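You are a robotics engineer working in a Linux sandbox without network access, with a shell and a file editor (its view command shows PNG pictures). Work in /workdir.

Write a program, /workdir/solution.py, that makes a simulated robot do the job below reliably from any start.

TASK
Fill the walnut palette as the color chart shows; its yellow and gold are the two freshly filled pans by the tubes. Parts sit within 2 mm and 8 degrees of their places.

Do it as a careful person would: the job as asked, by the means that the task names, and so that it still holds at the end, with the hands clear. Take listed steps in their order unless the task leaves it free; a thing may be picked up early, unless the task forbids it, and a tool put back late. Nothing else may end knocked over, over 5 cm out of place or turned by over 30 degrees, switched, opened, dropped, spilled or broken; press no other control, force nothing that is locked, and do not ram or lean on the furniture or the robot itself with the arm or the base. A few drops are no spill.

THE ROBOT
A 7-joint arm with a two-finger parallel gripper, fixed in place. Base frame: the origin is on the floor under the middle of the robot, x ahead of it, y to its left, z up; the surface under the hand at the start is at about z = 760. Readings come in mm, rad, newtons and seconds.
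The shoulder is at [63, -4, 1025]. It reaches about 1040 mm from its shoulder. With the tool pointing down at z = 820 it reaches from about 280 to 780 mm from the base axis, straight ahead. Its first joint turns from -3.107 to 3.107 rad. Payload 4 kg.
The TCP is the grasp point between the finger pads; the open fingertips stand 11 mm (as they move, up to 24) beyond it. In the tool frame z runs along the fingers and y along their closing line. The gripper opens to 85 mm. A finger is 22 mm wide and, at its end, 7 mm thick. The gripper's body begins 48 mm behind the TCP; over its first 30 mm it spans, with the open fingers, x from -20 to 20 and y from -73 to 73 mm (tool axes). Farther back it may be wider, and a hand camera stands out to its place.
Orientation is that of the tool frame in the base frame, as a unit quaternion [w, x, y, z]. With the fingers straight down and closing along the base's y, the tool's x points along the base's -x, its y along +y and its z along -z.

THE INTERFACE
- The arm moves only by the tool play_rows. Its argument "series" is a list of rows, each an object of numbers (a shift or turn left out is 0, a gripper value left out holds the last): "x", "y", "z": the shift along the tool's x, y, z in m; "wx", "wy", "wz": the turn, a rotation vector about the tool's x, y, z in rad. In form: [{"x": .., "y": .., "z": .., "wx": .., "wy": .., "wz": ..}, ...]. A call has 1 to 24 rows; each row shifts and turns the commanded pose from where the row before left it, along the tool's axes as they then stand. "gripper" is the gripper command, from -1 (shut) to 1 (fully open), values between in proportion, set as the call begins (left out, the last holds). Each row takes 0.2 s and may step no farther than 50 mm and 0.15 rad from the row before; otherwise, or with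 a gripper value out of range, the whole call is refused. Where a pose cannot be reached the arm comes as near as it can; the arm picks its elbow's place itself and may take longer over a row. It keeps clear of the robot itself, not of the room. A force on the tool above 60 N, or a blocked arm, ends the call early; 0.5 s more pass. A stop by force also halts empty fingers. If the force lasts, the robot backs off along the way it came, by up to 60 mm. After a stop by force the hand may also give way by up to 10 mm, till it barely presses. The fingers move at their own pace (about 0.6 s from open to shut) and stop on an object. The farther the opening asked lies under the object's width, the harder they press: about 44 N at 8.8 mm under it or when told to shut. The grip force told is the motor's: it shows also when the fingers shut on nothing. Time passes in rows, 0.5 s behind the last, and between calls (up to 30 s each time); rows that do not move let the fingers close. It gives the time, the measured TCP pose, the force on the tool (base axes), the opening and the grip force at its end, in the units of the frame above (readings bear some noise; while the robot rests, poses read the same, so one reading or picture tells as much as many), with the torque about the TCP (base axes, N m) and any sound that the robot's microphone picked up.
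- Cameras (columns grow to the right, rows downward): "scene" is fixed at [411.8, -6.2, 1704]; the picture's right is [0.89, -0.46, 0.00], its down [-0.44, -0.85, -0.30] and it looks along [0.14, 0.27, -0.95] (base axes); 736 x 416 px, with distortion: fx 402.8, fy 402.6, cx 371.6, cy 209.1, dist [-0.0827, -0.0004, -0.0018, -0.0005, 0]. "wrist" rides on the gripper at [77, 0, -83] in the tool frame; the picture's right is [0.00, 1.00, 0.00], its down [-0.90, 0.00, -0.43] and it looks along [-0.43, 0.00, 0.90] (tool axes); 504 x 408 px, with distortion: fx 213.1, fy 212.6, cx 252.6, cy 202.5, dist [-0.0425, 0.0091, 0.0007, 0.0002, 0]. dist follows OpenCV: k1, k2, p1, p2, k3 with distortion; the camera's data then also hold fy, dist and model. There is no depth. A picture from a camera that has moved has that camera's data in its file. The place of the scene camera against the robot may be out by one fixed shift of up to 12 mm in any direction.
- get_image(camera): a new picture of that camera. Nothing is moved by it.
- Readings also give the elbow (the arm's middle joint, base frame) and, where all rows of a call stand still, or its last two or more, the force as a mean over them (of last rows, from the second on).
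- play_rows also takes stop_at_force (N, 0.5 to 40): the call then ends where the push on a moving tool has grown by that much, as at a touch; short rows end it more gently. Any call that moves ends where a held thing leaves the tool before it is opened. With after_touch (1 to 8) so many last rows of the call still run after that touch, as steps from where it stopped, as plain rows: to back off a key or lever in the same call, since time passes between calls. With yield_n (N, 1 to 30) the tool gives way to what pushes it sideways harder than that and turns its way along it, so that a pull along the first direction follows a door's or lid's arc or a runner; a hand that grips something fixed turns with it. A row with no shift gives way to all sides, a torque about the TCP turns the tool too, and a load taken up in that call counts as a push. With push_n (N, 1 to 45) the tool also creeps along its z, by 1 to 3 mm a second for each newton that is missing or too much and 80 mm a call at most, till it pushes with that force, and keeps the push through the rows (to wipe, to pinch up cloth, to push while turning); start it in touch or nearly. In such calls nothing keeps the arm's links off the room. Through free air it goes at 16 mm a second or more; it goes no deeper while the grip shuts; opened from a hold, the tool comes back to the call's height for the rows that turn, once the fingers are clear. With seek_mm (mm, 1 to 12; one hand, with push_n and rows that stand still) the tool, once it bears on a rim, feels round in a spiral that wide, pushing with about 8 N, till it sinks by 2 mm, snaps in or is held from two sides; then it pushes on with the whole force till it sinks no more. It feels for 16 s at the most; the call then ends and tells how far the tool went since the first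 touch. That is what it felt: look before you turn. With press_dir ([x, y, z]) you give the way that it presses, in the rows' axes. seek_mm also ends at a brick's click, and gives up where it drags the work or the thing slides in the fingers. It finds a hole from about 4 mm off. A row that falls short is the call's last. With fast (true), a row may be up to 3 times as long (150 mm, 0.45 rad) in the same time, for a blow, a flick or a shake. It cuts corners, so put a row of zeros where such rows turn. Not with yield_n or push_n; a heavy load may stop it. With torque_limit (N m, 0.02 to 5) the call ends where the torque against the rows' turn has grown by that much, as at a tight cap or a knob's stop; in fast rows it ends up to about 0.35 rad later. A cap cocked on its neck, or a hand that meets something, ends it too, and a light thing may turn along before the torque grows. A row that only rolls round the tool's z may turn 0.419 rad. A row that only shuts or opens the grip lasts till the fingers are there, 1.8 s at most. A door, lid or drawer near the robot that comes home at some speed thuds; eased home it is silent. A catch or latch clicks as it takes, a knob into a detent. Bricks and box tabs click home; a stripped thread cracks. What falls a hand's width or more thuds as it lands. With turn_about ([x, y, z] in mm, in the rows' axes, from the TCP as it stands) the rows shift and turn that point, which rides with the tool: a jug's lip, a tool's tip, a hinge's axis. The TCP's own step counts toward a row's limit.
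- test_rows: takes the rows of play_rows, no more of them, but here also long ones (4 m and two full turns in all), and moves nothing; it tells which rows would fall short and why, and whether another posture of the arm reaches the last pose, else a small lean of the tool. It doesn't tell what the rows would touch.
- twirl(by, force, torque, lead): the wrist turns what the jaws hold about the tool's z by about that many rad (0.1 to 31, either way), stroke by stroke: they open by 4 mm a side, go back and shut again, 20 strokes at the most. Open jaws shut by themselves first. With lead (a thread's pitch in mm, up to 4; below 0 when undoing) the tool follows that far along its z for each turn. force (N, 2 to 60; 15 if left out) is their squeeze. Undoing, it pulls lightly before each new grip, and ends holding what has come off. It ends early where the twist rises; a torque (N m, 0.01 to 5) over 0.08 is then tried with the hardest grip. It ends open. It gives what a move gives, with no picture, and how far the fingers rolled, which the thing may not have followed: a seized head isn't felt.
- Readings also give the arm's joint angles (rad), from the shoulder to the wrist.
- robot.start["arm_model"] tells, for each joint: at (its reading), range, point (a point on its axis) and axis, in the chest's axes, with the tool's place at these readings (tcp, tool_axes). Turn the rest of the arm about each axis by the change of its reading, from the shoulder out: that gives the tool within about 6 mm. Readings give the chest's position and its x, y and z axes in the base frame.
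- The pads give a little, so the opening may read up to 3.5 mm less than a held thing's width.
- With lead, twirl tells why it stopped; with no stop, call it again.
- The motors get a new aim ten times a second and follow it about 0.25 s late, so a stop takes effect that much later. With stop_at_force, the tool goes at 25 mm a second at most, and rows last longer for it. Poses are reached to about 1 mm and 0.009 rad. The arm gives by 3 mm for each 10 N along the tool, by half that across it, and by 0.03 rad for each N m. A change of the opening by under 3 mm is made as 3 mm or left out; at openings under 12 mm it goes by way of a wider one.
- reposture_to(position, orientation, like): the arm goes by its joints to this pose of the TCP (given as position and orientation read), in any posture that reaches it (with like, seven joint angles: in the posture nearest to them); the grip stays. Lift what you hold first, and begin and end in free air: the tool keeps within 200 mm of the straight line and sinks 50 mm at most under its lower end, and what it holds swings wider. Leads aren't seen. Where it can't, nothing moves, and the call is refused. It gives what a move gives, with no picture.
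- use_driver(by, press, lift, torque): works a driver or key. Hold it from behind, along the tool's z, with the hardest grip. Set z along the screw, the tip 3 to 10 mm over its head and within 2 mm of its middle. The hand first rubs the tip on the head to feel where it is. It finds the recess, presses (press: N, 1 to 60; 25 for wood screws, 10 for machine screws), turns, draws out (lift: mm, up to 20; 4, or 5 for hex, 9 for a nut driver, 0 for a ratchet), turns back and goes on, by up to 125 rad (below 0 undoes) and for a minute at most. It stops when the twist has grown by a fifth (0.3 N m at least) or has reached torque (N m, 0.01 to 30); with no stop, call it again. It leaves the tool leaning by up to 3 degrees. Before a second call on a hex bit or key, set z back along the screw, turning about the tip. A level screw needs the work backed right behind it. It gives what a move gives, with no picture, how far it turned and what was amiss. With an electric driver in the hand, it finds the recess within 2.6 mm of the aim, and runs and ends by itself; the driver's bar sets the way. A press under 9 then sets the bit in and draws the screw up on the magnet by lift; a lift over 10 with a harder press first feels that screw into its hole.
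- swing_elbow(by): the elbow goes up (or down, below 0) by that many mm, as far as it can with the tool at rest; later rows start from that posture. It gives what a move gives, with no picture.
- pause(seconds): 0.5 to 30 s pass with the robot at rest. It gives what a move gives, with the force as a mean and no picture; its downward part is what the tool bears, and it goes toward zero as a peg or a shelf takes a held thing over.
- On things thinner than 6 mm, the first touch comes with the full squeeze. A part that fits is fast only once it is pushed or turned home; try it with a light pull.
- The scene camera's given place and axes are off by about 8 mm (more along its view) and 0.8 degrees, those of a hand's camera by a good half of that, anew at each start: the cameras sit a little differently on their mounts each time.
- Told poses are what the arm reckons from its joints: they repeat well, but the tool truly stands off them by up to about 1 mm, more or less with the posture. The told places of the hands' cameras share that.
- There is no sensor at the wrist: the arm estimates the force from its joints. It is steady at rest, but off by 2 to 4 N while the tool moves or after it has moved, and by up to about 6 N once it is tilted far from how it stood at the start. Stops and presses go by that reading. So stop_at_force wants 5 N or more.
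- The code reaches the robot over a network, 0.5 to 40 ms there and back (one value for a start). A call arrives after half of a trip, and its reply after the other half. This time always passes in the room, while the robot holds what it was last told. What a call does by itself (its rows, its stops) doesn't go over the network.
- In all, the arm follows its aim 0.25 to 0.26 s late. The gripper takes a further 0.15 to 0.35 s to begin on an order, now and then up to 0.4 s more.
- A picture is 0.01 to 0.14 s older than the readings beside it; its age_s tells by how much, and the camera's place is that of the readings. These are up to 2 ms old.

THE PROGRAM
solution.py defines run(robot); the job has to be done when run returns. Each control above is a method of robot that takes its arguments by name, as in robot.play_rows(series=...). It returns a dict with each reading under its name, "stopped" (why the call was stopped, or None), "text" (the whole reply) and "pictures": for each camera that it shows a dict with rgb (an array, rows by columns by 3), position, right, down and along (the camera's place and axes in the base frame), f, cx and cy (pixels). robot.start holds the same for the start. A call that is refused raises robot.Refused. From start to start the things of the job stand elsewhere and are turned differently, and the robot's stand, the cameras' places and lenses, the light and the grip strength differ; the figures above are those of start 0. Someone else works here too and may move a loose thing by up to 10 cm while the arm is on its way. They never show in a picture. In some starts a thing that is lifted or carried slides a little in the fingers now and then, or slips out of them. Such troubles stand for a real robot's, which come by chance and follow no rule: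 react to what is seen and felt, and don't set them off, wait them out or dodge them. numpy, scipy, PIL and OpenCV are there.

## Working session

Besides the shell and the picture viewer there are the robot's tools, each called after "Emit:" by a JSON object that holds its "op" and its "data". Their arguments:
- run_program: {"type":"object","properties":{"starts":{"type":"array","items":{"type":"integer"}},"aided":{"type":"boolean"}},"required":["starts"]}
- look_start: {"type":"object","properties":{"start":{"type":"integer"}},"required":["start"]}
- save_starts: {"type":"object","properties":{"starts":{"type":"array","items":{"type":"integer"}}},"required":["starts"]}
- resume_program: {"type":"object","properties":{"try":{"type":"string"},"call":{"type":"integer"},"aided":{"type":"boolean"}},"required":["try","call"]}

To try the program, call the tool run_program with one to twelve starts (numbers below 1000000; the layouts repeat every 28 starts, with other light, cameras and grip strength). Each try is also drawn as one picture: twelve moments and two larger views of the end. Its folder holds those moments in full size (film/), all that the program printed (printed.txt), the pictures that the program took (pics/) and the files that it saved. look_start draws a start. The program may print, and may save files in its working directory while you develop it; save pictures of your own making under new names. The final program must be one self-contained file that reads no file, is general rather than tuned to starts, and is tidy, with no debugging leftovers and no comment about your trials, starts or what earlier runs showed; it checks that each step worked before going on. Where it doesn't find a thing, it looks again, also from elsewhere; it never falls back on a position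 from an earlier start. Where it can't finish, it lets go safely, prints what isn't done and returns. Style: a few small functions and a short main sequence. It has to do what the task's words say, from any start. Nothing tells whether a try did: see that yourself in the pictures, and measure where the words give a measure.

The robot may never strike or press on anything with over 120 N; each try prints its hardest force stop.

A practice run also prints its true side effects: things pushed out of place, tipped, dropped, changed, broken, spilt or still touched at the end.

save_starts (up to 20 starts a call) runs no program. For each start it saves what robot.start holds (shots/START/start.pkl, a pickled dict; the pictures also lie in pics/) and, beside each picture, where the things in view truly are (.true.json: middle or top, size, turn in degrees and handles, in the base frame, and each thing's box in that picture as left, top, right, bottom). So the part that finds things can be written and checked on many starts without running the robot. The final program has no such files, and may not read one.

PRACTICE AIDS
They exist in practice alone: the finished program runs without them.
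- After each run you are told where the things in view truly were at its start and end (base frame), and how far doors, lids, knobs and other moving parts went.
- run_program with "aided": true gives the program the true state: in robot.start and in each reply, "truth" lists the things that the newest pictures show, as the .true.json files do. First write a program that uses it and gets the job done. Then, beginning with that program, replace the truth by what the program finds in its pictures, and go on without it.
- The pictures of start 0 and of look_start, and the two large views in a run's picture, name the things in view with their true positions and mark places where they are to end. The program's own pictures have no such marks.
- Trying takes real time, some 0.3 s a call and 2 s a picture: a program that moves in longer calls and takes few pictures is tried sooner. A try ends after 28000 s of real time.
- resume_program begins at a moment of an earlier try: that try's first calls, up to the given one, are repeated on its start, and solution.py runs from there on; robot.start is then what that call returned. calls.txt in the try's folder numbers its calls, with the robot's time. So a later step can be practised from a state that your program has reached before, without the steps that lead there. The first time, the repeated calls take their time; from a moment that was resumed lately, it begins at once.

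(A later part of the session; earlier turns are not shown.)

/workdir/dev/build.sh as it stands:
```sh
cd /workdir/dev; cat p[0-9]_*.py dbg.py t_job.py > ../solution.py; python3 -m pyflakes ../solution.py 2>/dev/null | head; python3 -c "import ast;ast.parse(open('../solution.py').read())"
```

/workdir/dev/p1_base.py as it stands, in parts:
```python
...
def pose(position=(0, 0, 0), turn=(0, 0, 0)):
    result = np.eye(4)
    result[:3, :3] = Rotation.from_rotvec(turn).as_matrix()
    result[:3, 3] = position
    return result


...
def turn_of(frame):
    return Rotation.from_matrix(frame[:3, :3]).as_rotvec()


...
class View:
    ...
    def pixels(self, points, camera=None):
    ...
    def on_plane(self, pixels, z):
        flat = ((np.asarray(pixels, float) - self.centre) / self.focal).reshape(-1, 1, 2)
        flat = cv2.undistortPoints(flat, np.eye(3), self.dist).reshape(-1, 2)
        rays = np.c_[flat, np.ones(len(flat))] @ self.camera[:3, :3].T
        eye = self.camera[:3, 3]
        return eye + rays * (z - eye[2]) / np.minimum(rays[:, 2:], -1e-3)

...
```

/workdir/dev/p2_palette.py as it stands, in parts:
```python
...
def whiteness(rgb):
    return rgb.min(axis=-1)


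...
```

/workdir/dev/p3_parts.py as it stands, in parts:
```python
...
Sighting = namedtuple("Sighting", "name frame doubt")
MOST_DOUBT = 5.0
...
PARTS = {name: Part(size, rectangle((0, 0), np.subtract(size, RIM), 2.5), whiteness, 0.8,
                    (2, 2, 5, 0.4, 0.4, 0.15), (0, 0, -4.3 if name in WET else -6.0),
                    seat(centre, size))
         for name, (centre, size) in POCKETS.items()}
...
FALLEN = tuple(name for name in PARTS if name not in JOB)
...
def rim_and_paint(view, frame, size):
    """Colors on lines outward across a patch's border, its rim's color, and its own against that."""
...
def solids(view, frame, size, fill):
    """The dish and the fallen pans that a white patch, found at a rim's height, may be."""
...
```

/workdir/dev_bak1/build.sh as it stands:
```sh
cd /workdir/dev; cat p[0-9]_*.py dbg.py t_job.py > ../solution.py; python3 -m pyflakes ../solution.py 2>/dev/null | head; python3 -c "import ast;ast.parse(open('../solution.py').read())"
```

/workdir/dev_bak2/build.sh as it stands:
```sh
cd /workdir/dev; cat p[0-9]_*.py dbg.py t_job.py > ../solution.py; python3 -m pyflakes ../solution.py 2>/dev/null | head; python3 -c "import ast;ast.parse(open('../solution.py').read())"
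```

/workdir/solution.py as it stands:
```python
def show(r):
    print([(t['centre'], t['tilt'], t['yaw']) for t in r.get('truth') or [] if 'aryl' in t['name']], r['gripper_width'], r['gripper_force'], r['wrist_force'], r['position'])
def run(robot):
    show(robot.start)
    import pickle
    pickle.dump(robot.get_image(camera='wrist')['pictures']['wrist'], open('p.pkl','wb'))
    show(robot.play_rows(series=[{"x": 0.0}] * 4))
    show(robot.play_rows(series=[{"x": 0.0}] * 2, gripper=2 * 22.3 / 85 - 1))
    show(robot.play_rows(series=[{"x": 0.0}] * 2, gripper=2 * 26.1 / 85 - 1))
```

```bash
cd /workdir/dev; cat p2_palette.py
```

```text
# ---------------------------------------------------------------- fitting outlines

Outline = namedtuple("Outline", "points normals")
Edges = namedtuple("Edges", "points pixels across")
PROFILE_STEP = 0.15


def rectangle(centre, size, spacing, z=0.0):
    """Points along the sides of a rectangle, with their outward normals."""
    points, normals = [], []
    for axis in (0, 1):
        count = max(2, int(size[1 - axis] / spacing))
        along = np.linspace(-0.5, 0.5, count + 2)[1:-1] * size[1 - axis]
        for side in (-1, 1):
            normal = side * np.eye(3)[axis]
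            middle = np.r_[centre, z] + normal * size[axis] / 2
            points += [middle + t * np.eye(3)[1 - axis] for t in along]
            normals += [normal] * count
    return Outline(np.array(points), np.array(normals))


def circle(centre, radius, count, z=0.0):
    angles = np.arange(count) * 2 * np.pi / count
    normals = np.c_[np.cos(angles), np.sin(angles), np.zeros(count)]
    return Outline(np.r_[centre, z] + radius * normals, normals)


def joined(parts):
    return type(parts[0])(*map(np.concatenate, zip(*parts)))


def subset(part, keep):
    return type(part)(*(values[keep] for values in part))


def find_edges(view, camera, frame, outline, image, reach, ridge=False):
    """Looks across the outline for the steepest outward rise, or the brightest ridge."""
    across = np.arange(-reach - 2, reach + 2, PROFILE_STEP)
    tangents = np.cross(UP, outline.normals)
    grid = (outline.points[:, None, None] + outline.normals[:, None, None] * across[:, None, None]
            + tangents[:, None, None] * np.linspace(-1.6, 1.6, 5)[:, None])
    pixels = view.pixels(apply(frame, grid), camera)
    profiles = view.sample(pixels, image).mean(axis=2)
    response = gaussian_filter1d(-profiles if ridge else profiles, 0.45 / PROFILE_STEP,
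                                 order=1 + ridge, mode="nearest")
    best = np.where(abs(across) <= reach, response, -np.inf).argmax(axis=1)
    rows = np.arange(len(best))
    along = unit(pixels[rows, best, -1] - pixels[rows, best, 0])
    edges = Edges(outline.points, pixels[rows, best, 2], along[:, ::-1] * (1, -1))
    return subset(edges, view.shows(pixels).all(axis=(1, 2)))


def fit_outline(views, place, match, spread, reaches):
    """Finds the change, of about the given spread, that lays an outline on its edges.

    place(change, view) gives the poses of the camera and of the thing, and
    match(view, camera, frame, reach) the edges near the thing's outline.
    Also returns by how many pixels each edge is missed.
    """
    def misses(change):
        parts = []
        for view, edges in zip(views, found):
            camera, frame = place(change, view)
            gaps = view.pixels(apply(frame, edges.points), camera) - edges.pixels
            parts.append((gaps * edges.across).sum(axis=1))
        return np.concatenate(parts)

    change, spread = np.zeros(len(spread)), np.array(spread, float)
    for reach in reaches:
        found = [match(view, *place(change, view), reach) for view in views]
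        change = least_squares(lambda c: np.r_[misses(c) / max(0.35, reach / 3), c / spread],
                               change, loss="soft_l1", x_scale=spread, max_nfev=12).x
    return change, abs(misses(change))


def agreement(misses, limit=0.8):
    """The share of the edges that lie on the fitted outline."""
    return np.mean(misses < limit) if len(misses) else 0.0


def slid(frame, change):
    return frame @ pose((change[0], change[1], 0), change[2] * UP)


def beyond(points, size):
    """How far points lie outside a rectangle about the origin."""
    return (abs(points[..., :2]) - np.divide(size[:2], 2)).max(axis=-1)


def best_placing(view, middle, cell, cells, maps, weights):
    """Slides and turns a pattern over a level grid; gives its best score and its frame there.

    maps(rgb, seen) gives some features of the picture, and weights(points)
    for each of them what it counts at these points of the pattern.
    """
    grid = np.arange(-cells, cells + 1) * cell
    features = [np.float32(feature) for feature in maps(*view.top_view(middle, grid, grid))]
    x, y = np.meshgrid(*[np.arange(-48, 49) * cell] * 2)
    best = (-np.inf, None)
    for yaw in np.radians(np.arange(0, 360, 3)):
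        points = apply(pose(turn=-yaw * UP), np.stack([x, y, 0 * x], -1))
        score = sum(cv2.filter2D(feature, -1, weight)
                    for feature, weight in zip(features, weights(points)))
        row, column = np.unravel_index(score.argmax(), score.shape)
        if score.max() > best[0]:
            best = (score.max(), middle @ pose((grid[column], grid[row], 0), yaw * UP))
    return best


def mean_over(region):
    return region / region.sum()


def brownness(rgb):
    red, green, blue = np.moveaxis(rgb, -1, 0)
    return np.clip(((red - blue) / (red + green + blue + 20) - 0.08) / 0.1, 0, 1) * (red > green)


def tealness(rgb):
    red, green, blue = np.moveaxis(rgb, -1, 0)
    return np.clip(((np.minimum(green, blue) - red) / (red + green + 20) - 0.08) / 0.15, 0, 1)


def whiteness(rgb):
    return rgb.min(axis=-1)


# ---------------------------------------------------------------- the palette

BORDER = rectangle((0, 0), PALETTE_SIZE, 7, -BEVEL)
RECESSES = {name: rectangle(pocket.centre, np.add(pocket.size, POCKET_PLAY), 8, -BEVEL)
            for name, pocket in POCKETS.items()}
RECESSES["dish"] = circle(WELL_CENTRE, WELL_RADIUS, 16, -BEVEL)
RECESSES["brush"] = rectangle(GROOVE_CENTRE, GROOVE_SIZE, 10, -BEVEL)


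def palette_matcher(filled):
    """Matches the palette's border and, from near, its empty recesses and its pans' rims."""
    empty = [outline for name, outline in RECESSES.items() if name not in filled]
    rims = [rectangle(frame[:2, 3], np.subtract(POCKETS[name].size, RIM), 8, frame[2, 3])
            for name, frame in filled.items() if name in POCKETS and frame is not None]

    def match(view, camera, frame, reach):
        eye = apply(inverse(frame), camera[:3, 3])
        facing = ((eye - BORDER.points) * BORDER.normals).sum(axis=1) > -2
        foot = BORDER.points - np.outer(facing, (PALETTE_SIZE[2] - BEVEL) * UP)
        red, blue = view.rgb[..., 0].copy(), view.rgb[..., 2]
        if reach >= 3:
            return find_edges(view, camera, frame, Outline(foot, BORDER.normals), blue - red, reach)
        parts = [find_edges(view, camera, frame, subset(BORDER, ~facing), blue - red, reach)]
        if empty:
            parts.append(find_edges(view, camera, frame, joined(empty), red, reach))
        if rims:
            parts.append(find_edges(view, camera, frame, joined(rims), whiteness(view.rgb),
                                    reach, ridge=True))
        return joined(parts)
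    return match


def fit_palette(view, guess, filled, spread, reaches):
    """The palette's pose near the guess, and the share of its edges that agree."""
    def place(change, view):
        return view.camera, slid(guess, change) @ pose(change[3] * UP, (*change[4:], 0))

    change, misses = fit_outline([view], place, palette_matcher(filled),
                                 spread * np.array([1, 1, 0.01, 0.3, 0.002, 0.002]), reaches)
    return slid(guess, change), agreement(misses)


def spot_palette(view, z):
    """The likeliest place of a walnut board of the palette's size, either way round."""
    def maps(rgb, seen):
        return brownness(rgb) * seen, np.where(seen, brownness(rgb), 0.3)

    def weights(points):
        outside = beyond(points, PALETTE_SIZE)
        return mean_over(outside < 0), -2 * mean_over((outside > 4) & (outside < 20))

    return best_placing(view, pose((400, 0, z)), 4.0, 160, maps, weights)


def row_yaw(palette):
    """The yaw along the palette's rows that twists the wrist least."""
    outward = azimuth(palette[:3, 3])
    return outward + wrap(heading(palette) - outward, np.pi)


def overviews(arm, z, near):
    """Pictures of the desk from high up, first near a given place if there is one."""
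    spots = [] if near is None else [near[:2] + 50 * unit(near[:2] - SHOULDER[:2])]
    spots += [SHOULDER[:2] + 560 * np.array([np.cos(angle), np.sin(angle)])
              for angle in np.radians((35, 5, -25, 60))]
    if near is None:
        yield View(arm.robot.start["pictures"]["scene"])
    for spot in spots:
        yield arm.look_from(camera_over(np.r_[spot, z + 330], azimuth(spot)), FULL_OPENING)
        yield arm.look_from_above()


def find_palette(arm, z, filled, near=None):
    for overview in overviews(arm, z, near):
        score, guess = spot_palette(overview, z)
        if score < 0.45:
            continue
        for _ in range(2):
            view = arm.look_from(camera_over(apply(guess, (0, 0, 210)), row_yaw(guess))
                                 @ pose((60, 0, 0)), FULL_OPENING)
            _, guess = spot_palette(view, z)
            fits = [fit_palette(view, slid(guess, (0, 0, turn)), filled, 10, (12, 5, 2, 1.5))
                    for turn in (0, np.pi)]
            palette, share = max(fits, key=lambda fit: fit[1])
            debug("palette", score, [f[1] for f in fits])
            if share > 0.7:
                return palette
    raise Trouble("the walnut palette is not to be seen")


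def fit_mount(views, mount, palette):
    """Fits the camera's place on the hand and the palette's place to several views."""
    def place(change, view):
        return view.hand @ mount @ pose(change[3:6], change[6:]), slid(palette, change)

    change, misses = fit_outline(views, place, palette_matcher({}),
                                 [8, 8, 0.03] + [6] * 3 + [0.015] * 3, (14, 6, 2, 1.2, 1))
    debug("mount", np.round(change, 4), agreement(misses), np.median(misses))
    if agreement(misses) < 0.75:
        raise Trouble("the views of the palette disagree")
    return mount @ pose(change[3:6], change[6:]), slid(palette, change)


def calibrate(arm, palette):
    """Views the palette from opposite sides and feels its height; returns its pose."""
    along = row_yaw(palette)
    across = along - np.sign(along - azimuth(palette[:3, 3])) * np.pi / 2
    views = [arm.look_from(camera_over(apply(palette, (0, 0, 140)), yaw) @ pose((ahead, 0, 0)))
             for yaw, ahead in ((along, 90), (along, -30), (across, 20),
                                (2 * across - along, 90), (2 * across - along, -30))]
    arm.mount, palette = fit_mount(views, arm.mount, palette)
    bare = hand_pose(apply(palette, (0, -27, 0)), 2 * across - along)
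    arm.move(shifted(bare, 30 * UP), opening=4)
    arm.move(shifted(bare, 15 * UP))
    short = arm.feel(shifted(bare, -12 * UP), forces=(5, 5), step=2.0)
    rise = (short - 12) * UP
    arm.move(shifted(bare, rise + 30 * UP))
    debug("rise", rise)
    if short < 1.5:
        raise Trouble("the palette's top is not to be felt")
    arm.mount, palette = fit_mount(views, pose(-rise) @ arm.mount, shifted(palette, rise))
    return palette
```

```bash
cd /workdir/dev; cat p3_parts.py
```

```text
# ---------------------------------------------------------------- seeing the parts

# shade(rgb) is the image in which the outline shows, sharp to so many pixels. spread
# is how far a first guess may be off, grip the fingertips' place in the part and
# seat the part's place in the palette.
Part = namedtuple("Part", "size outline shade sharp spread grip seat")
Sighting = namedtuple("Sighting", "name frame doubt")
MOST_DOUBT = 5.0


def seat(centre, size):
    return pose((*centre, size[2] - RECESS_DEPTH))


def handle_outline():
    """The sides of the brush's handle, its butt and its step to the ferrule."""
    butt, radius = -BRUSH[0] / 2, BRUSH[1] / 2
    sides = rectangle((-15, 0), (100, BRUSH[1]), 8, -radius)
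    ends = Outline(np.array([(butt, 0, -radius), (HANDLE_END, 0, 0)] * 4),
                   np.array([(-1.0, 0, 0), (1.0, 0, 0)] * 4))
    return joined([subset(sides, sides.normals[:, 1] != 0), ends])


def darkness(rgb):
    return -whiteness(rgb)


# A wet pan is held high, so that it goes down to its pocket's floor with no jolt to the palette.
PARTS = {name: Part(size, rectangle((0, 0), np.subtract(size, RIM), 2.5), whiteness, 0.8,
                    (2, 2, 5, 0.4, 0.4, 0.15), (0, 0, -4.3 if name in WET else -6.0),
                    seat(centre, size))
         for name, (centre, size) in POCKETS.items()}
PARTS["brush"] = Part(BRUSH, handle_outline(), lambda rgb: np.minimum(rgb[..., 0] - rgb[..., 1], 0),
                      1.4, (4, 2, 5, 0.001, 0.05, 0.05), (-12, 0, -7.5), seat(GROOVE_CENTRE, BRUSH))
PARTS["dish"] = Part(DISH, circle((0, 0), DISH[0] / 2, 40), darkness, 1.0,
                     (2, 2, 5, 0.3, 0.3, 0.001), (0, 0, -11.0), seat(WELL_CENTRE, DISH))
JOB = tuple(PARTS)

# A fallen pan shows as a white box. It lies with its paint toward its x, or down.
Fallen = namedtuple("Fallen", "pan posture")
PARTS.update({Fallen(pan, posture): Part(box, rectangle((0, 0), box, 2.5), darkness, 1.4,
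                                         (2, 2, 5, 0.3, 0.3, 0.15), (0, 0, -depth), None)
              for pan in (HALF, WHOLE)
              for posture, box, depth in (("side", (pan[2], pan[1], pan[0]), 7),
                                          ("end", (pan[2], pan[0], pan[1]), 7), ("face", pan, 4.2))})
FALLEN = tuple(name for name in PARTS if name not in JOB)


def fit_part(views, name, guess, spread, reaches):
    """The part's frame near the guess, and by how much its edges are missed (1 is just a hit)."""
    part = PARTS[name]

    def place(change, view):
        return view.camera, guess @ pose(change[:3], change[3:])

    def match(view, camera, frame, reach):
        return find_edges(view, camera, frame, part.outline, part.shade(view.rgb), reach,
                          ridge=name in POCKETS)

    change, misses = fit_outline(views, place, match, spread, reaches)
    return place(change, views[0])[1], misses / part.sharp


def misfit(misses):
    """From 0, where all edges are hit exactly, to 1, where none is hit."""
    return np.minimum(misses, 1).mean() if len(misses) else 1.0


def measure(views, name, guess):
    """The part's frame from several views; a half pan may be guessed a quarter turn off."""
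    turns = (0, np.pi / 2) if PARTS[name].size == HALF else (0,)
    fits = [fit_part(views, name, slid(guess, (0, 0, turn)), PARTS[name].spread,
                     (5, 4, 2.5, 1.5, 1.5 * PARTS[name].sharp)) for turn in turns]
    frame, misses = min(fits, key=lambda fit: misfit(fit[1]))
    debug("measure", name, frame[:3, 3].round(1), np.degrees(tilt(frame)).round(1), round(agreement(misses, 1), 2), len(misses))
    if agreement(misses, 1) < 0.75:
        raise Trouble("its outline is not clear")
    return frame


def white_masks(view):
    """What is white, from bright to dim and then against its surroundings, at double size."""
    white = cv2.resize(whiteness(view.rgb), None, fx=2, fy=2, interpolation=cv2.INTER_CUBIC)
    white = cv2.GaussianBlur(white, (0, 0), 0.8)
    for level in np.geomspace(230, 25, 36):
        yield np.uint8(white > level)
    for blur in (12, 5):
        around = cv2.GaussianBlur(white, (0, 0), blur)
        for factor in (1.3, 1.15, 1.05):
            yield np.uint8(white > factor * around + 2)


def white_shapes(view, ground):
    """Outlines of white at the height of a pan's rim: is it a hole, its frame, size and fill."""
    for mask in white_masks(view):
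        contours, tree = cv2.findContours(mask, cv2.RETR_CCOMP, cv2.CHAIN_APPROX_SIMPLE)
        for k, contour in enumerate(contours):
            pixels = contour[:, 0] / 2 - 0.25
            if 150 < cv2.contourArea(contour) < 40000 and view.shows(pixels).all():
                z = ground(view, pixels.mean(axis=0)) + HALF[2]
                border = np.float32(view.on_plane(pixels, z)[:, :2])
                centre, size, angle = cv2.minAreaRect(border)
                frame = pose((*centre, z), np.radians(angle + 90 * (size[0] > size[1])) * UP)
                fill = cv2.contourArea(border) / np.prod(size)
                yield tree[0, k, 3] >= 0, frame, np.sort(size), fill


def rim_and_paint(view, frame, size):
    """Colors on lines outward across a patch's border, its rim's color, and its own against that."""
    border = rectangle((0, 0), size, 2)
    across = border.points[:, None] + border.normals[:, None] * np.arange(-1, 3.6, 0.5)[:, None]
    colors = view.sample(view.pixels(apply(frame, across)))
    rim = np.median(colors[np.arange(len(colors)), whiteness(colors)[:, :6].argmax(axis=1)], axis=0)
    inside = view.top_view(frame, *np.outer(size - 4, np.linspace(-0.5, 0.5, 9)))[0]
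    return colors, rim, inside / np.maximum(rim, 1)


def paint_doubts(view, frame, size):
    """For each paint, how unlike a pan of it this patch is; none if it has no white rim."""
    colors, rim, paint = rim_and_paint(view, frame, size)
    white = whiteness(colors)
    if (rim.min() < 0.65 * rim.max()
            or np.median(white[:, -1] / (white[:, :6].max(axis=1) + 1)) > 0.75):
        return {}
    color = np.median(paint[whiteness(paint) <= np.median(whiteness(paint))], axis=0)
    uneven = np.median(abs(paint - color).mean(axis=2))
    doubts = {}
    for name, wanted in PAINTS.items():
        gap = color - wanted
        inner = np.subtract((POCKETS[name].size if name in POCKETS else HALF)[:2], RIM)
        doubts[name] = np.linalg.norm(np.r_[(gap - gap.mean()) / (0.012 + 0.06 * np.ptp(wanted)),
                                            gap.mean() / 0.09, uneven / 0.07,
                                            (size - inner) / (2.5, 1.8)])
    return doubts


def solids(view, frame, size, fill):
    """The dish and the fallen pans that a white patch, found at a rim's height, may be."""
    for name in ("dish",) if fill < np.pi / 4 + 0.06 else FALLEN:
        box = PARTS[name].size
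        top = view.on_plane(view.pixels(frame[:3, 3]), frame[2, 3] - HALF[2] + box[2])[0]
        nearer = (view.camera[2, 3] - top[2]) / (view.camera[2, 3] - frame[2, 3])
        gap = abs(size * nearer - box[:2])
        foreshortened = gap.min() < 1.5 and (size * nearer / box[:2]).min() > 0.7 and (size * nearer - box[:2]).max() < 1.5
        if name == "dish" and gap.max() < 7:
            yield Sighting(name, pose(top), gap.sum())
        elif name != "dish" and (gap.max() < 2.5 or foreshortened):
            _, rim, face = rim_and_paint(view, frame, size - 2)
            if rim.min() > 0.65 * rim.max() and np.median(whiteness(face)) > 0.85:
                yield Sighting(name, pose(top, turn_of(frame)), 5 + gap.sum())


def paint_sightings(patches):
    """The paints that the patches may be. A grey one beside an empty pan may be empty, too."""
    empties = [frame for frame, doubts in patches if min(doubts, key=doubts.get) == "empty"]
    for frame, doubts in patches:
        if all(apart(frame, empty) > 0 for empty in empties):
            for name, doubt in doubts.items():
                wary = 2 * (name == "slate" and any(apart(frame, empty) < 45 for empty in empties))
                if doubt < min(MOST_DOUBT - wary, min(doubts.values()) + 0.7):
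                    yield Sighting(name, frame, doubt + wary)


def spot_parts(view, ground):
    """Sightings of the pans and the dish; ground(view, pixel) is the height they stand on."""
    sightings, patches = [], []
    for hole, frame, size, fill in white_shapes(view, ground):
        if hole and 7 < size[0] < 23 and 11 < size[1] < 36 and fill > 0.64:
            if all(apart(frame, other) > 5 for other, _ in patches):
                doubts = paint_doubts(view, frame, size)
                patches += [(frame, doubts)] if doubts else []
        elif not hole and fill > np.pi / 4 - 0.06:
            sightings += solids(view, frame, size, fill)
    return sightings + list(paint_sightings(patches))


def paint_toward_x(view, name, fallen, frame):
    """The frame of a fallen pan, turned by what the view shows of one of its broad faces."""
    if apply(inverse(frame), view.camera[:3, 3])[0] < 0:
        frame = slid(frame, (0, 0, np.pi))
    if fallen.posture == "face":
        return frame
    thickness, length, height = PARTS[fallen].size
    face = frame @ pose((thickness / 2, 0, -height / 2), (0, np.pi / 2, 0))
    color = np.median(rim_and_paint(view, face, np.array([height, length]) - RIM)[2], axis=(0, 1))
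    painted = np.linalg.norm(color - PAINTS[name]) < np.linalg.norm(color - 1)
    debug("face", color.round(2), painted)
    return frame if painted else slid(frame, (0, 0, np.pi))


def spot_brush(view, middle):
    """Sightings of the brush, by its narrow teal handle, plain ferrule and brown bristles."""
    def maps(rgb, seen):
        narrow = cv2.morphologyEx(tealness(rgb), cv2.MORPH_TOPHAT, np.ones((9, 9)))
        return narrow * seen, brownness(rgb) * seen, ~seen

    def weights(points):
        x, side = points[..., 0], abs(points[..., 1])
        handle, ferrule = (x > -80) & (x < HANDLE_END), (x > HANDLE_END) & (x < FERRULE_END)
        bristles = (x > FERRULE_END) & (x < 76)
        core, flank = side < 3, (side > 7) & (side < 11)
        plain = mean_over(ferrule & core)
        return (mean_over(handle & core) - 0.6 * mean_over(handle & flank) - 0.5 * plain,
                0.5 * (mean_over(bristles & core) - 0.6 * mean_over(bristles & flank) - plain)
                - 0.3 * mean_over(handle & flank),
                -mean_over((ferrule | bristles) & core))

    score, frame = best_placing(view, middle, 2.0, 160, maps, weights)
    frame, misses = fit_part([view], "brush", shifted(frame, BRUSH[2] / 2 * UP),
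                             (4, 3, 1e-3, 1e-3, 1e-3, 0.05), (5, 3, 2))
    debug("brush", score, frame[:3, 3].round(), np.degrees(heading(frame)), misfit(misses))
    return [Sighting("brush", frame, 2 - score + misfit(misses))] if score > 0.6 else []
```

```bash
cd /workdir/dev; cat p4_job.py; cat p5_main.py; cat dbg.py t_job.py
```

```text
# ---------------------------------------------------------------- what is known of the desk

CARRY = 20.0                      # the fingertips travel this high above the palette
VIEW_OPENING, CLEARANCE = 58.0, 7.0
ATTEMPTS, IN_A_ROW = 16, 4        # moves that one part gets, in all and before it has to wait
SPARE_PLACES = ((-185.0, -30.0), (185.0, -30.0))
# How far a survey goes to the palette's sides and front, how high it stays and how it turns the hand.
SURVEYS = ((220, -85, 150, 0), (245, -165, 165, -0.3), (280, -120, 185, 0.3))


class Desk:
    """The palette's pose, the parts seated in it, the one held, and where the others were seen."""

    def __init__(self, arm, palette):
        self.arm = arm
        self.palette = palette
        self.filled = {}              # the frames of the seated parts, in the palette's frame
        self.hold = None
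        self.handled = {}             # where the hand last had to do with a part
        self.sightings = []
        self.surveys = 0
        self.attempts = dict.fromkeys(JOB, 0)
        self.failed_grips = []
        self.inspected = True         # nothing was touched since the palette was last inspected

    @property
    def mat(self):
        return self.palette[2, 3] - PALETTE_SIZE[2]

    @property
    def to_do(self):
        return [name for name in JOB if name not in self.filled and self.attempts[name] < ATTEMPTS]

    def on_palette(self, points, margin=0):
        return beyond(apply(inverse(self.palette), points), PALETTE_SIZE) < margin

    def ground(self, view, pixel):
        """The height of what a pan that shows at this pixel stands on."""
        top = self.palette[2, 3] - RECESS_DEPTH / 2
        return top if self.on_palette(view.on_plane(pixel, top + HALF[2])[0]) else self.mat

    def carried(self, hand):
        """The hand at the height where it, and what it holds, pass over everything."""
        z = self.palette[2, 3] + CARRY
        if self.hold:
            part = PARTS[self.hold.shape]
            z += max(part.size[2] + part.grip[2] - 4, 0)
        return shifted(hand, (z - hand[2, 3]) * UP)

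    def over(self, u, v, height, turn=0.0):
        """The hand that has the camera over this point of the palette's frame."""
        yaw = heading(self.palette) + np.pi / 2 + turn
        return camera_over(apply(self.palette, (u, v, height)), yaw)

    def follow_palette(self, view, least=0.55):
        covered = {self.hold.name: None} if self.hold else {}
        palette, share = fit_palette(view, self.palette, self.filled | covered, 1.5, (2.9, 1.5, 1))
        debug("follow", palette[:2, 3].round(1), np.degrees(heading(palette)).round(2), round(share, 2))
        if share < least:
            raise Trouble("the palette is not where it was")
        self.palette = palette

    def check_palette(self):
        try:
            self.follow_palette(self.arm.look_from(self.over(0, 45, 170), FULL_OPENING), 0.75)
        except Trouble:
            self.palette = find_palette(self.arm, self.palette[2, 3], self.filled,
                                        near=self.palette[:3, 3])

    def loose_parts(self, view):
        """Sightings of parts, but for those that are known to be seated."""
        seats = [self.palette @ frame for frame in self.filled.values()]
        return [sighting for sighting in spot_parts(view, self.ground)
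                if all(apart(sighting.frame, place) > 8 for place in seats)]

    def survey(self):
        """Looks over the whole work area, each time from somewhat other places."""
        side, front, height, turn = SURVEYS[self.surveys % len(SURVEYS)]
        self.surveys += 1
        self.sightings = []
        for u, v in ((-side, front), (0, front), (side, front), (side, 35), (0, 35), (-side, 35),
                     (30 - side, 160), (0, 160), (side - 30, 160)):
            view = self.arm.look_from(self.over(u, v, height, turn), FULL_OPENING)
            self.sightings += self.loose_parts(view)
            if "brush" not in self.filled and v < 100:
                self.sightings += spot_brush(view, self.palette @ pose((u, v, -5)))
        if "brush" not in self.filled:
            view = self.arm.look_from(self.over(0, 10, 280, turn))
            self.sightings += spot_brush(view, shifted(self.palette, -5 * UP))

    def likeliest(self, name, sightings=None):
        """The best sighting of a part, or of a fallen pan near where it was handled."""
        def doubt(sighting):
            if sighting.name == name:
                return sighting.doubt
            if sighting.name in FALLEN and sighting.name.pan == PARTS[name].size:
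                away = apart(sighting.frame, self.handled[name]) if name in self.handled else np.inf
                return sighting.doubt + away / 40 if away < 200 else np.inf
            return np.inf

        best = min(self.sightings if sightings is None else sightings, key=doubt, default=None)
        return best if best is not None and doubt(best) < np.inf else None

    def forget(self, sighting):
        """Drops a sighting and those like it."""
        self.sightings = [other for other in self.sightings if other.name != sighting.name
                          or apart(other.frame, sighting.frame) > 15]

    def note(self, name, frame):
        """Remembers where the hand has left a part."""
        self.handled[name] = frame
        self.sightings = [Sighting(name, frame, 0.0)] + [
            other for other in self.sightings if other.name != name and other.name not in FALLEN]


def facing_outward(frame, name):
    """The yaw along the part's x that twists the wrist least."""
    return azimuth(frame[:3, 3]) if name == "dish" else row_yaw(frame)


def sight(desk, name):
    """Goes to look straight down on a part; returns that view and its sighting there."""
    surveys = desk.surveys
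    for _ in range(8):
        while desk.likeliest(name) is None and desk.surveys < surveys + 2:
            desk.check_palette()
            desk.survey()
        guess = desk.likeliest(name)
        if guess is None:
            break
        desk.forget(guess)
        above = apply(guess.frame, (PARTS[name].grip[0], 0, 0))
        above[2] = desk.palette[2, 3] + 130
        view = desk.arm.look_from(camera_over(above, facing_outward(guess.frame, name))
                                  @ pose((25, 0, 0)), VIEW_OPENING)
        sighting = guess if name == "brush" else desk.likeliest(name, desk.loose_parts(view))
        debug("sight", name, sighting and (sighting.name, round(sighting.doubt, 1), (sighting.frame[:2, 3] - guess.frame[:2, 3]).round()))
        if sighting is not None:
            if apart(sighting.frame, guess.frame) < 25:
                return view, sighting
            desk.sightings.append(sighting._replace(doubt=0.0))
    raise Lost("it is not to be seen")


def levelled(desk, shape, frame):
    """A frame that is nearly level is made so, and put on the mat or desk if it is near them."""
    size = PARTS[shape].size
    if tilt(frame) > (0.3 if shape in FALLEN else 0.55 * MAT_THICKNESS / max(size)):
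        return frame
    x, y, z = frame[:3, 3]
    for ground in (desk.mat, desk.mat - MAT_THICKNESS):
        if abs(ground + size[2] - z) < 2:
            z = ground + size[2]
    return pose((x, y, z), heading(frame) * UP)


def locate(desk, name):
    """Measures a part from above and from where the hand stands over it, the brush also from aside.

    Returns the view from above, the shape as which the part lies, and its frame.
    """
    above, (shape, guess, _) = sight(desk, name)
    views = [above]
    if name == "brush":
        inward = np.sign(apply(inverse(above.hand), desk.palette[:3, 3])[1])
        views.append(desk.arm.look_from(above.hand @ pose((0, 70 * inward, 0))))
    over = hand_pose(apply(guess, PARTS[name].grip), facing_outward(guess, name))
    views.append(desk.arm.look_from(desk.carried(over)))
    frame = levelled(desk, shape, measure(views, shape, guess))
    if shape in FALLEN:
        frame = paint_toward_x(views[-1], name, shape, frame)
    return above, shape, frame


# ---------------------------------------------------------------- gripping

# frame is the part's frame, turned so that the fingers close along its y: in the base
# frame for a Grip, in the hand's for a Hold. A square grip lets the part go into its
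# place, or a fallen pan be tipped over, as it is held.
Grip = namedtuple("Grip", "shape hand frame turn width square cost")
Hold = namedtuple("Hold", "name shape frame turn width")

FINGERS_DOWN = pose(turn=(np.pi, 0, 0))
MOST_TWIST = 2.9
TIPPING, HEAD_START = 0.96, 0.42  # the hand's lean as it tips a pan, and as it takes one face down


def clutter(desk, view, shape, frame, points):
    """How surely another thing stands at each of these points near a part."""
    part = PARTS[shape]
    local = apply(inverse(frame), points)
    found = 1.0 * (desk.on_palette(points) & (points[..., 2] < desk.palette[2, 3] - 3))
    if shape != "brush":
        def white_at(places):
            return np.median(whiteness(view.sample(view.pixels(apply(frame, places)))))

        rim = part.outline.points - part.outline.normals * (shape not in POCKETS)
        white = max(white_at(rim), 1.8 * white_at(circle((0, 0), 45, 60).points))
        tops = np.concatenate([points[..., :2], np.full_like(points[..., 2:], frame[2, 3])], -1)
        colors = view.sample(view.pixels(tops))
        others = np.clip((whiteness(colors) / white - 0.7) / 0.15, 0, 1)
        others += 0.3 * brownness(colors) * ~desk.on_palette(points, 5)
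        own = (np.linalg.norm(local[..., :2], axis=-1) - DISH[0] / 2 if shape == "dish"
               else beyond(local, part.size))
        found += others * (own > 2)
        brush = desk.likeliest("brush")
        if brush is not None and "brush" not in desk.filled:
            found += beyond(apply(inverse(brush.frame), points), (BRUSH[0], 22)) < 0
    return found


def finger_room(width):
    """Points of the hand's frame that the fingertips need free, with a margin."""
    across = width / 2 + np.arange(0.5, CLEARANCE / 2 + FINGER_THICKNESS + 2)
    along = np.arange(-FINGER_WIDTH / 2 - 1.5, FINGER_WIDTH / 2 + 2)
    x, y = np.meshgrid(along, np.r_[-across, across])
    return np.stack([x, y, 0 * x], -1)


def seating_turn(name):
    """A pan or the dish goes in with the camera toward the palette's middle."""
    return np.pi * (PARTS[name].seat[0, 3] > -10)


def roomy_shifts(desk, name):
    """The shifts of the fingers on a pan that keep them clear of the pans seated beside it."""
    x, y = PARTS[name].seat[:2, 3]
    beside = [pocket for other, pocket in POCKETS.items()
              if other in desk.filled and pocket.centre[1] == y]
    gaps = {shift: min([3.0] + [abs(pocket.centre[0] - x - shift * np.cos(seating_turn(name)))
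                                - (pocket.size[0] + FINGER_WIDTH) / 2 for pocket in beside])
            for shift in (0, -2, 2, -4, 4)}
    return [shift for shift, gap in gaps.items() if gap > max(gaps.values()) - 0.5]


def gripping_hand(shape, frame, turn, shift, pitch):
    """The hand for a grip so turned and shifted; it follows the part's tilt across the fingers."""
    turned = frame @ pose(PARTS[shape].grip) @ pose(turn=turn * UP)
    tips = apply(turned, (shift, 0, 0))
    roll = np.clip(np.arcsin(turned[2, 1]), -0.4, 0.4)
    yaw = wrap(np.arctan2(-turned[0, 1], turned[1, 1]) - azimuth(tips))
    yaw = azimuth(tips) + np.clip(yaw, -MOST_TWIST, MOST_TWIST)
    return within_reach(pose(tips, yaw * UP) @ pose(turn=(roll, pitch, 0)) @ FINGERS_DOWN)


def grips(desk, view, shape, frame):
    """The ways to grip a part, each with what speaks against it."""
    steps = {"brush": 2, "dish": 16}.get(shape, 4)
    for turn in np.arange(steps) * 2 * np.pi / steps:
        crosswise = steps == 4 and abs(np.sin(turn)) > 0.5
        turned, width = frame @ pose(turn=turn * UP), PARTS[shape].size[0 if crosswise else 1]
        for shift in (0, -2, 2, -4, 4, -7, 7) if steps == 4 else (0,):
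            if shape in FALLEN:
                square = ((turn, shift) == (0, 4) and tilt(frame) < 0.3
                          and not desk.on_palette(frame[:3, 3], 10))
                hand = gripping_hand(shape, frame, turn, shift,
                                     HEAD_START * (square and shape.posture == "face"))
            else:
                hand = gripping_hand(shape, frame, turn, shift, 0)
                level = max(tilt(hand), tilt(frame)) < np.radians(12 if shape == "brush" else 2.5)
                square = level and not crosswise and shift in roomy_shifts(desk, shape)
            blocked = clutter(desk, view, shape, frame, apply(hand, finger_room(width))).sum()
            cost = (blocked + 12 * (not square) + 150 * turned[2, 1] ** 2 + abs(shift)
                    + 2 * twist(hand) + 100 * (twist(hand) > 2.6 and shape not in FALLEN))
            yield Grip(shape, hand, turned, turn, width, square, cost)


def choose_grip(desk, view, shape, frame):
    """The best grip, shunning those that are like the ones that failed."""
    def cost(grip):
        likes = [max(1 - apart(grip.hand, hand) / 16, 0) for hand in desk.failed_grips
                 if abs(grip.hand[:3, 1] @ hand[:3, 1]) > 0.95]
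        return grip.cost + 20 * sum(likes)

    grip = min(grips(desk, view, shape, frame), key=cost)
    debug("grip", shape, round(grip.turn, 1), apply(inverse(grip.frame), grip.hand[:3, 3]).round(1), grip.square, round(grip.cost), round(np.degrees(tilt(grip.hand))))
    return grip


def way_out(desk, view, shape, frame):
    """A short level step that takes a loose pan off whatever stands right beside it."""
    if shape not in POCKETS or desk.on_palette(frame[:3, 3]):
        return np.zeros(3)
    around = rectangle((0, 0), np.add(PARTS[shape].size, 7), 2)
    push = -clutter(desk, view, shape, frame, apply(frame, around.points)) @ around.normals
    push = frame[:3, :3] @ push * (1, 1, 0)
    return 3 * push / max(np.linalg.norm(push), 2)


def holding(arm, width):
    return width - 4 < arm.opening < width + 3


def pick(desk, name, grip, step_aside):
    """Grips a part where it lies, draws it aside and lifts it."""
    arm = desk.arm
    depth = -PARTS[grip.shape].grip[2] + FINGER_WIDTH / 2 * np.sin(tilt(grip.hand))
    arm.move(desk.carried(grip.hand @ pose(-(depth + 9) * UP)), opening=grip.width + CLEARANCE)
    arm.move(grip.hand @ pose(-(depth + 9) * UP), step=10)
    arm.move(grip.hand @ pose(-(depth + 3.5) * UP), step=4)
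    desk.note(name, grip.frame @ pose(turn=-grip.turn * UP))
    desk.inspected = False
    short = arm.feel(grip.hand)
    if short > 2.5:
        debug("touched", short)
        raise Trouble("the fingers met something on their way down")
    if short > 0.8:
        arm.move(arm.hand @ pose(-0.8 * UP))
    arm.set_opening(max(grip.width - 10, 0))
    held = inverse(arm.hand) @ grip.frame
    debug("held", held[:3, 3].round(1), round(arm.opening, 1))
    if not holding(arm, grip.width):
        raise Trouble("the fingers did not close on it")
    desk.hold = Hold(name, grip.shape, shifted(held, (0, -held[1, 3], 0)), grip.turn, grip.width)
    if np.linalg.norm(step_aside) > 1:
        debug("aside", step_aside.round(1))
        arm.move(shifted(arm.hand, step_aside + 0.5 * UP), step=1)
    arm.move(desk.carried(arm.hand), step=12)


def let_go(desk):
    """Eases the fingers open and lifts them clear."""
    arm, hold = desk.arm, desk.hold
    if hold:
        part = arm.hand @ hold.frame @ pose(turn=-hold.turn * UP)
        place = np.minimum(part[:3, 3], (np.inf, np.inf, desk.palette[2, 3]))
        desk.note(hold.name, pose(place, heading(part) * UP))
    desk.hold, opening = None, arm.opening
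    for wider in (3.2, CLEARANCE):
        arm.set_opening(min(opening + wider, FULL_OPENING))
    arm.move(desk.carried(arm.hand), step=10, exact=False)


# ---------------------------------------------------------------- putting down

def spare_place(desk, lean):
    """The middle of the roomiest patch of bare mat at the nearer end of the palette."""
    for u, v in sorted(SPARE_PLACES, key=lambda place: apart(
            desk.palette @ pose((*place, 0)), desk.arm.hand)):
        upright = desk.over(u, v + 20, 132)
        tips = np.maximum(upright[:3, 3], desk.carried(upright)[:3, 3])
        desk.arm.move(hand_pose(tips, heading(upright), lean), step=20, exact=False)
        middle = desk.palette @ pose((u, v, -10))
        grid = np.arange(-70.0, 71)
        rgb, seen = desk.arm.look().top_view(middle, grid, grid)
        rgb = cv2.GaussianBlur(rgb, (0, 0), 1)
        plain = np.ptp(rgb, axis=-1) < 0.3 * rgb.max(axis=-1)
        step = cv2.morphologyEx(whiteness(rgb), cv2.MORPH_GRADIENT, np.ones((5, 5)))
        bare = np.pad(seen & plain & (step < 0.3 * whiteness(rgb)), 1)
        room = cv2.distanceTransform(np.uint8(bare), cv2.DIST_L2, 5)[1:-1, 1:-1]
        row, column = np.unravel_index(room.argmax(), room.shape)
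        debug("spare", room.max(), u + grid[column], v + grid[row])
        if room.max() > 25:
            break
    return np.r_[apply(middle, (grid[column], grid[row], 0))[:2], desk.mat]


def tipping_hand(place, yaw):
    """The hand leant far over, camera up, as near to this yaw as leaves the arm room."""
    def merit(turn):
        wrist = apply(hands[turn], (0, 0, -WRIST))
        return min(np.linalg.norm(wrist - SHOULDER), 360) - 10 * abs(turn)

    hands = {turn: hand_pose(place, yaw + turn) @ pose(turn=(0, TIPPING, 0))
             for turn in np.radians(np.arange(-90, 91, 15))}
    return hands[max(hands, key=merit)]


def set_down(desk, tip=False):
    """Lays the held part on a bare patch of the mat, level or tipped over, to be gripped anew."""
    arm, hold, size = desk.arm, desk.hold, PARTS[desk.hold.shape].size
    yaw = heading(desk.palette) + np.pi / 2
    lean = turn_between((hand_pose((0, 0, 0), yaw) @ hold.frame)[:3, 2], UP)
    lean *= 0 if tip else min(1, 0.3 / (np.linalg.norm(lean) + 1e-9))
    place = spare_place(desk, lean)
    hand = tipping_hand(place, yaw) if tip else hand_pose(place, yaw, lean)
    corners = np.array([(x, y, -1) for x in (-0.5, 0.5) for y in (-0.5, 0.5)]) * size
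    if hold.width != size[1]:
        corners = corners[:, (1, 0, 2)]
    hand = shifted(hand, (desk.mat - 1 - apply(hand @ hold.frame, corners)[:, 2].min()) * UP)
    arm.move(desk.carried(hand), shifted(hand, 10 * UP), step=15)
    short = arm.feel(hand)
    debug("down", round(short, 1), arm.hand[:3, 3].round(1), np.round(arm.reading["joint angles"], 1))
    let_go(desk)


def seating_hand(desk):
    """The hand that has the held part in its place."""
    hold = desk.hold
    turn = hold.turn if hold.name == "brush" else seating_turn(hold.name)
    return desk.palette @ PARTS[hold.name].seat @ pose(turn=turn * UP) @ inverse(hold.frame)


def insert(desk):
    """Lowers the held part till it, or the fingers, nearly bear on the palette."""
    arm = desk.arm
    for _ in range(2):
        arm.move(desk.carried(seating_hand(desk)), step=15 if desk.hold.name in WET else 35)
        view = arm.look()
        desk.follow_palette(view)
        debug_drift(view, desk.hold)
        home = seating_hand(desk)
        for height in (12, 7.5):
            arm.move(shifted(home, height * UP), step=5)
        lowest = home[2, 3] - FINGER_WIDTH / 2 * np.sin(tilt(home))
        goal = shifted(home, max(desk.palette[2, 3] - lowest, 0.9) * UP)
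        short = arm.feel(goal)
        debug("insert", desk.hold.name, (goal[:3, 3] - arm.hand[:3, 3]).round(1), round(arm.hand[2, 3] - home[2, 3], 1), np.round(arm.reading["wrist_force"]))
        if short < 1.5:
            return
        arm.move(desk.carried(goal), step=8)
    raise Trouble("it does not go into its place")


def in_place(desk, name, frame):
    """Whether a part with this frame lies in its place."""
    off = inverse(desk.palette @ PARTS[name].seat) @ frame
    turn = {"dish": 0, "brush": wrap(heading(off))}.get(name, wrap(heading(off), np.pi))
    return (abs(off[:3, 3]) < (2, 2, 2.5)).all() and max(abs(turn), tilt(off)) < np.radians(7)


def seen_seated(desk, view, name):
    """Whether the view shows a part in its place; if so, it is put down as filled."""
    frame, misses = fit_part([view], name, desk.palette @ PARTS[name].seat,
                             (2, 2, 1e-3, 1e-4, 1e-4, 0.05), (3, 1.5, 1.5 * PARTS[name].sharp))
    debug("seated", name, (inverse(desk.palette @ PARTS[name].seat) @ frame)[:3, 3].round(1), round(agreement(misses, 1), 2), len(misses))
    if agreement(misses, 1) < 0.8 or not in_place(desk, name, frame):
        return False
    desk.filled[name] = inverse(desk.palette) @ frame
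    return True


# ---------------------------------------------------------------- the job

def next_part(desk):
    """First what lies about on the palette, last the wet pans, which a jolt would upset.

    Of the rest, half pans come first, beginning with those on the spare places. The others
    follow in the chart's order, so that no whole pan has to go between two others.
    """
    def rank(name):
        sighting, spare = desk.likeliest(name), np.inf
        if sighting is not None and PARTS[name].size == HALF:
            spare = min(apart(sighting.frame, desk.palette @ pose((*place, 0)))
                        for place in SPARE_PLACES)
        astray = sighting is not None and desk.on_palette(sighting.frame[:3, 3])
        return not astray, name in WET, desk.attempts[name] // IN_A_ROW, spare

    return min(desk.to_do, key=rank)


def attempt(desk, name):
    """Moves a part once: into its place if it can be gripped squarely, else onto the mat."""
    view, shape, frame = locate(desk, name)
    if shape == name and in_place(desk, name, frame):
        desk.filled[name] = PARTS[name].seat
        return
    grip = choose_grip(desk, view, shape, frame)
    desk.failed_grips.append(grip.hand)
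    pick(desk, name, grip, way_out(desk, view, shape, frame))
    desk.failed_grips.pop()
    if shape != name or not grip.square:
        set_down(desk, tip=grip.square)
        return
    insert(desk)
    let_go(desk)
    desk.note(name, desk.palette @ PARTS[name].seat)
    view = desk.arm.look_from(desk.carried(desk.arm.hand), FULL_OPENING)
    desk.follow_palette(view)
    if not seen_seated(desk, view, name):
        raise Trouble("it is not seen in its place")


def free_hand(desk):
    """Puts down what the hand still holds, and lifts it clear."""
    arm = desk.arm
    arm.play([{"x": 0.0}] * 2)
    if desk.hold and holding(arm, desk.hold.width):
        arm.move(desk.carried(arm.hand), step=12, exact=False)
        set_down(desk)
    else:
        let_go(desk)


def inspect(desk):
    """Looks along the palette and strikes off the parts that are not seen in their places."""
    desk.check_palette()
    unchecked = list(desk.filled)
    for u in (-110, -45, 20, 85):
        view = desk.arm.look_from(desk.over(u, 50, 130), FULL_OPENING)
        desk.follow_palette(view, 0)
        unchecked = [name for name in unchecked
                     if abs(u - PARTS[name].seat[0, 3]) > 66 or not seen_seated(desk, view, name)]
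    for name in unchecked:
        del desk.filled[name]
        desk.note(name, desk.palette @ PARTS[name].seat)
    desk.inspected = True


def recover(desk):
    """Frees the hand, also if the part slips on the way, and sees what the mishap has done."""
    try:
        free_hand(desk)
    except Trouble:
        free_hand(desk)
    inspect(desk)




def prepare(arm):
    """Finds the palette and fits the camera's place to it, anew if the views disagree."""
    arm.take_posture()
    z = NOMINAL_DESK + MAT_THICKNESS + PALETTE_SIZE[2]
    for _ in range(3):
        try:
            return Desk(arm, calibrate(arm, find_palette(arm, z, {})))
        except Trouble as trouble:
            print(f"palette: {trouble}")
    raise Lost("the palette's place is not known")


def work(desk):
    """Moves one part after another, till an inspection leaves nothing to do."""
    desk.survey()
    while desk.to_do:
        name = next_part(desk)
        desk.attempts[name] += 1
        try:
            attempt(desk, name)
        except Lost as trouble:
            print(f"{name}: {trouble}")
            desk.attempts[name] += IN_A_ROW
        except Trouble as trouble:
            print(f"{name}: {trouble}")
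            debug("TROUBLE", name, trouble)
            recover(desk)
        if not desk.to_do and not desk.inspected:
            inspect(desk)


def withdraw(arm, desk):
    """Lays down what is still held and raises the open hand."""
    try:
        if desk and desk.hold:
            free_hand(desk)
        arm.move(shifted(arm.hand, 60 * UP), exact=False)
        arm.move(shifted(arm.hand, 60 * UP), opening=FULL_OPENING, exact=False)
    except (Trouble, arm.robot.Refused) as trouble:
        print(f"The hand is not clear: {trouble}")


def run(robot):
    arm, desk = Arm(robot), None
    try:
        desk = prepare(arm)
        work(desk)
    except (Trouble, robot.Refused) as trouble:
        print(f"Stopped: {trouble}")
    withdraw(arm, desk)
    missing = [name for name in JOB if not desk or name not in desk.filled]
    print(f"Not done: {', '.join(missing)}" if missing else "The palette is filled.")


# ---- development only
import pickle, time
LOG=[];TAG=[''];TAP=[None];LAST={}
def debug(*a):
    open("debug.txt","a").write(f"[{TAP[0].n} p{len(LOG)-1}] "+" ".join(map(str,a)).replace('np.float64','')+"\n")
def debug_color(f,c): pass
def debug_drift(view, hold):
    guess = view.hand @ hold.frame
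    frame, misses = fit_part([view], hold.name, guess, (3, 0.01, 0.01, 1e-4, 1e-4, 1e-4), (3, 1.5))
    LOG[-1]['hold']=(hold.name,hold.frame)
    tr=[t for t in LOG[-1]['truth'] or [] if tkey(t['name'])==hold.name]
    debug("drift", hold.name, round(apply(inverse(guess), frame[:3, 3])[0], 2), round(agreement(misses,1),2), len(misses),
          'true',[(apply(inverse(guess),t['centre'])+(0,0,5)).round(1).tolist()+[t['tilt']] for t in tr])
def tkey(n): return 'yellow' if 'aryl' in n else 'gold' if 'quin' in n else n.split()[0]
class Tap:
    def __init__(s,r): s._r=r; s.start=r.start; s.Refused=r.Refused; s.last=r.start; s.n=0; TAP[0]=s; s.pos={}; s.calls=[]
    def __getattr__(s,k):
        f=getattr(s._r,k)
        def g(**kw):
            out=f(**kw); s.n+=1
            if k=='get_image':
                LOG.append(dict(n=s.n,pic=dict(out['pictures'][kw['camera']]),truth=out.get('truth'),opening=s.last['gripper_width'],joints=s.last['joint angles'],tag=TAG[0]))
            elif 'position' in out:
                s.last=out
                s.calls.append((s.n,out['position'],out['orientation'],out['gripper_width'],out['gripper_force'],out['wrist_force'],out['stopped'],out.get('truth')))
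                if out['stopped'] and 'as much as was asked' not in out['stopped']: debug('  !!',k,out['stopped'][:200])
                if 'sound' in out['text'] or 'thud' in out['text']: debug('  SOUND',out['text'][-200:])
            for t in out.get('truth') or []:
                p=np.array(t['centre']); q=s.pos.get(t['name'])
                if q is not None and np.linalg.norm(p-q[0])>2.5 and np.linalg.norm(p-np.array(s.last['position'])+25*UP)>20 and not q[1]:
                    debug('  MOVED',t['name'],q[0],p,t['tilt'])
                s.pos[t['name']]=(p,np.linalg.norm(p-np.array(s.last['position'])+25*UP)<20)
            return out
        return g
def dump(**kw): pickle.dump(dict(log=LOG,calls=TAP[0].calls,**kw),open('log.pkl','wb'))
def report(desk): debug('palette',desk.palette[:3,3].round(1),np.degrees(heading(desk.palette)))
_run, _work = run, work
KEEP = {}
def work(desk):
    KEEP['desk'] = desk
    _work(desk)
def run(robot):
    robot = Tap(robot)
    try:
        _run(robot)
    finally:
        desk = KEEP.get('desk')
        dump(mount=desk and desk.arm.mount, palette=desk and desk.palette)
```

```bash
cd /workdir/dev; python3 - <<'E'
s=open('p3_parts.py').read()
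a=s.index('def solids'); b=s.index('def paint_sightings')
new='''def solids(view, frame, size, fill):
    """The dish and the fallen pans that a white patch, found at a rim's height, may be."""
    for name in ("dish",) if fill < np.pi / 4 + 0.06 else FALLEN:
        *face, height = PARTS[name].size
        top = view.on_plane(view.pixels(frame[:3, 3]), frame[2, 3] - HALF[2] + height)[0]
        seen = size * (view.camera[2, 3] - top[2]) / (view.camera[2, 3] - frame[2, 3])
        gap = abs(seen - face)
        foreshortened = gap.min() < 1.5 and (seen - face).max() < 1.5 and (seen / face).min() > 0.7
        if name == "dish" and gap.max() < 7:
            yield Sighting(name, pose(top), gap.sum())
        elif name != "dish" and (gap.max() < 2.5 or foreshortened):
            _, rim, inside = rim_and_paint(view, frame, size - 2)
            if rim.min() > 0.65 * rim.max() and np.median(whiteness(inside)) > 0.85:
                yield Sighting(name, pose(top, turn_of(frame)), MOST_DOUBT + gap.sum())


'''
open('p3_parts.py','w').write(s[:a]+new+s[b:])
E
sh build.sh; cd ..; python3 -c "import ast;ast.parse(open('solution.py').read())"; awk 'length>100' dev/p*.py | grep -v debug
```

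```text
        """Plays the rows; tells whether they ran to their end. The next rows mend what is missed."""
                                          ("end", (pan[2], pan[0], pan[1]), 7), ("face", pan, 4.2))})
    """Colors on lines outward across a patch's border, its rim's color, and its own against that."""
# How far a survey goes to the palette's sides and front, how high it stays and how it turns the hand.
```

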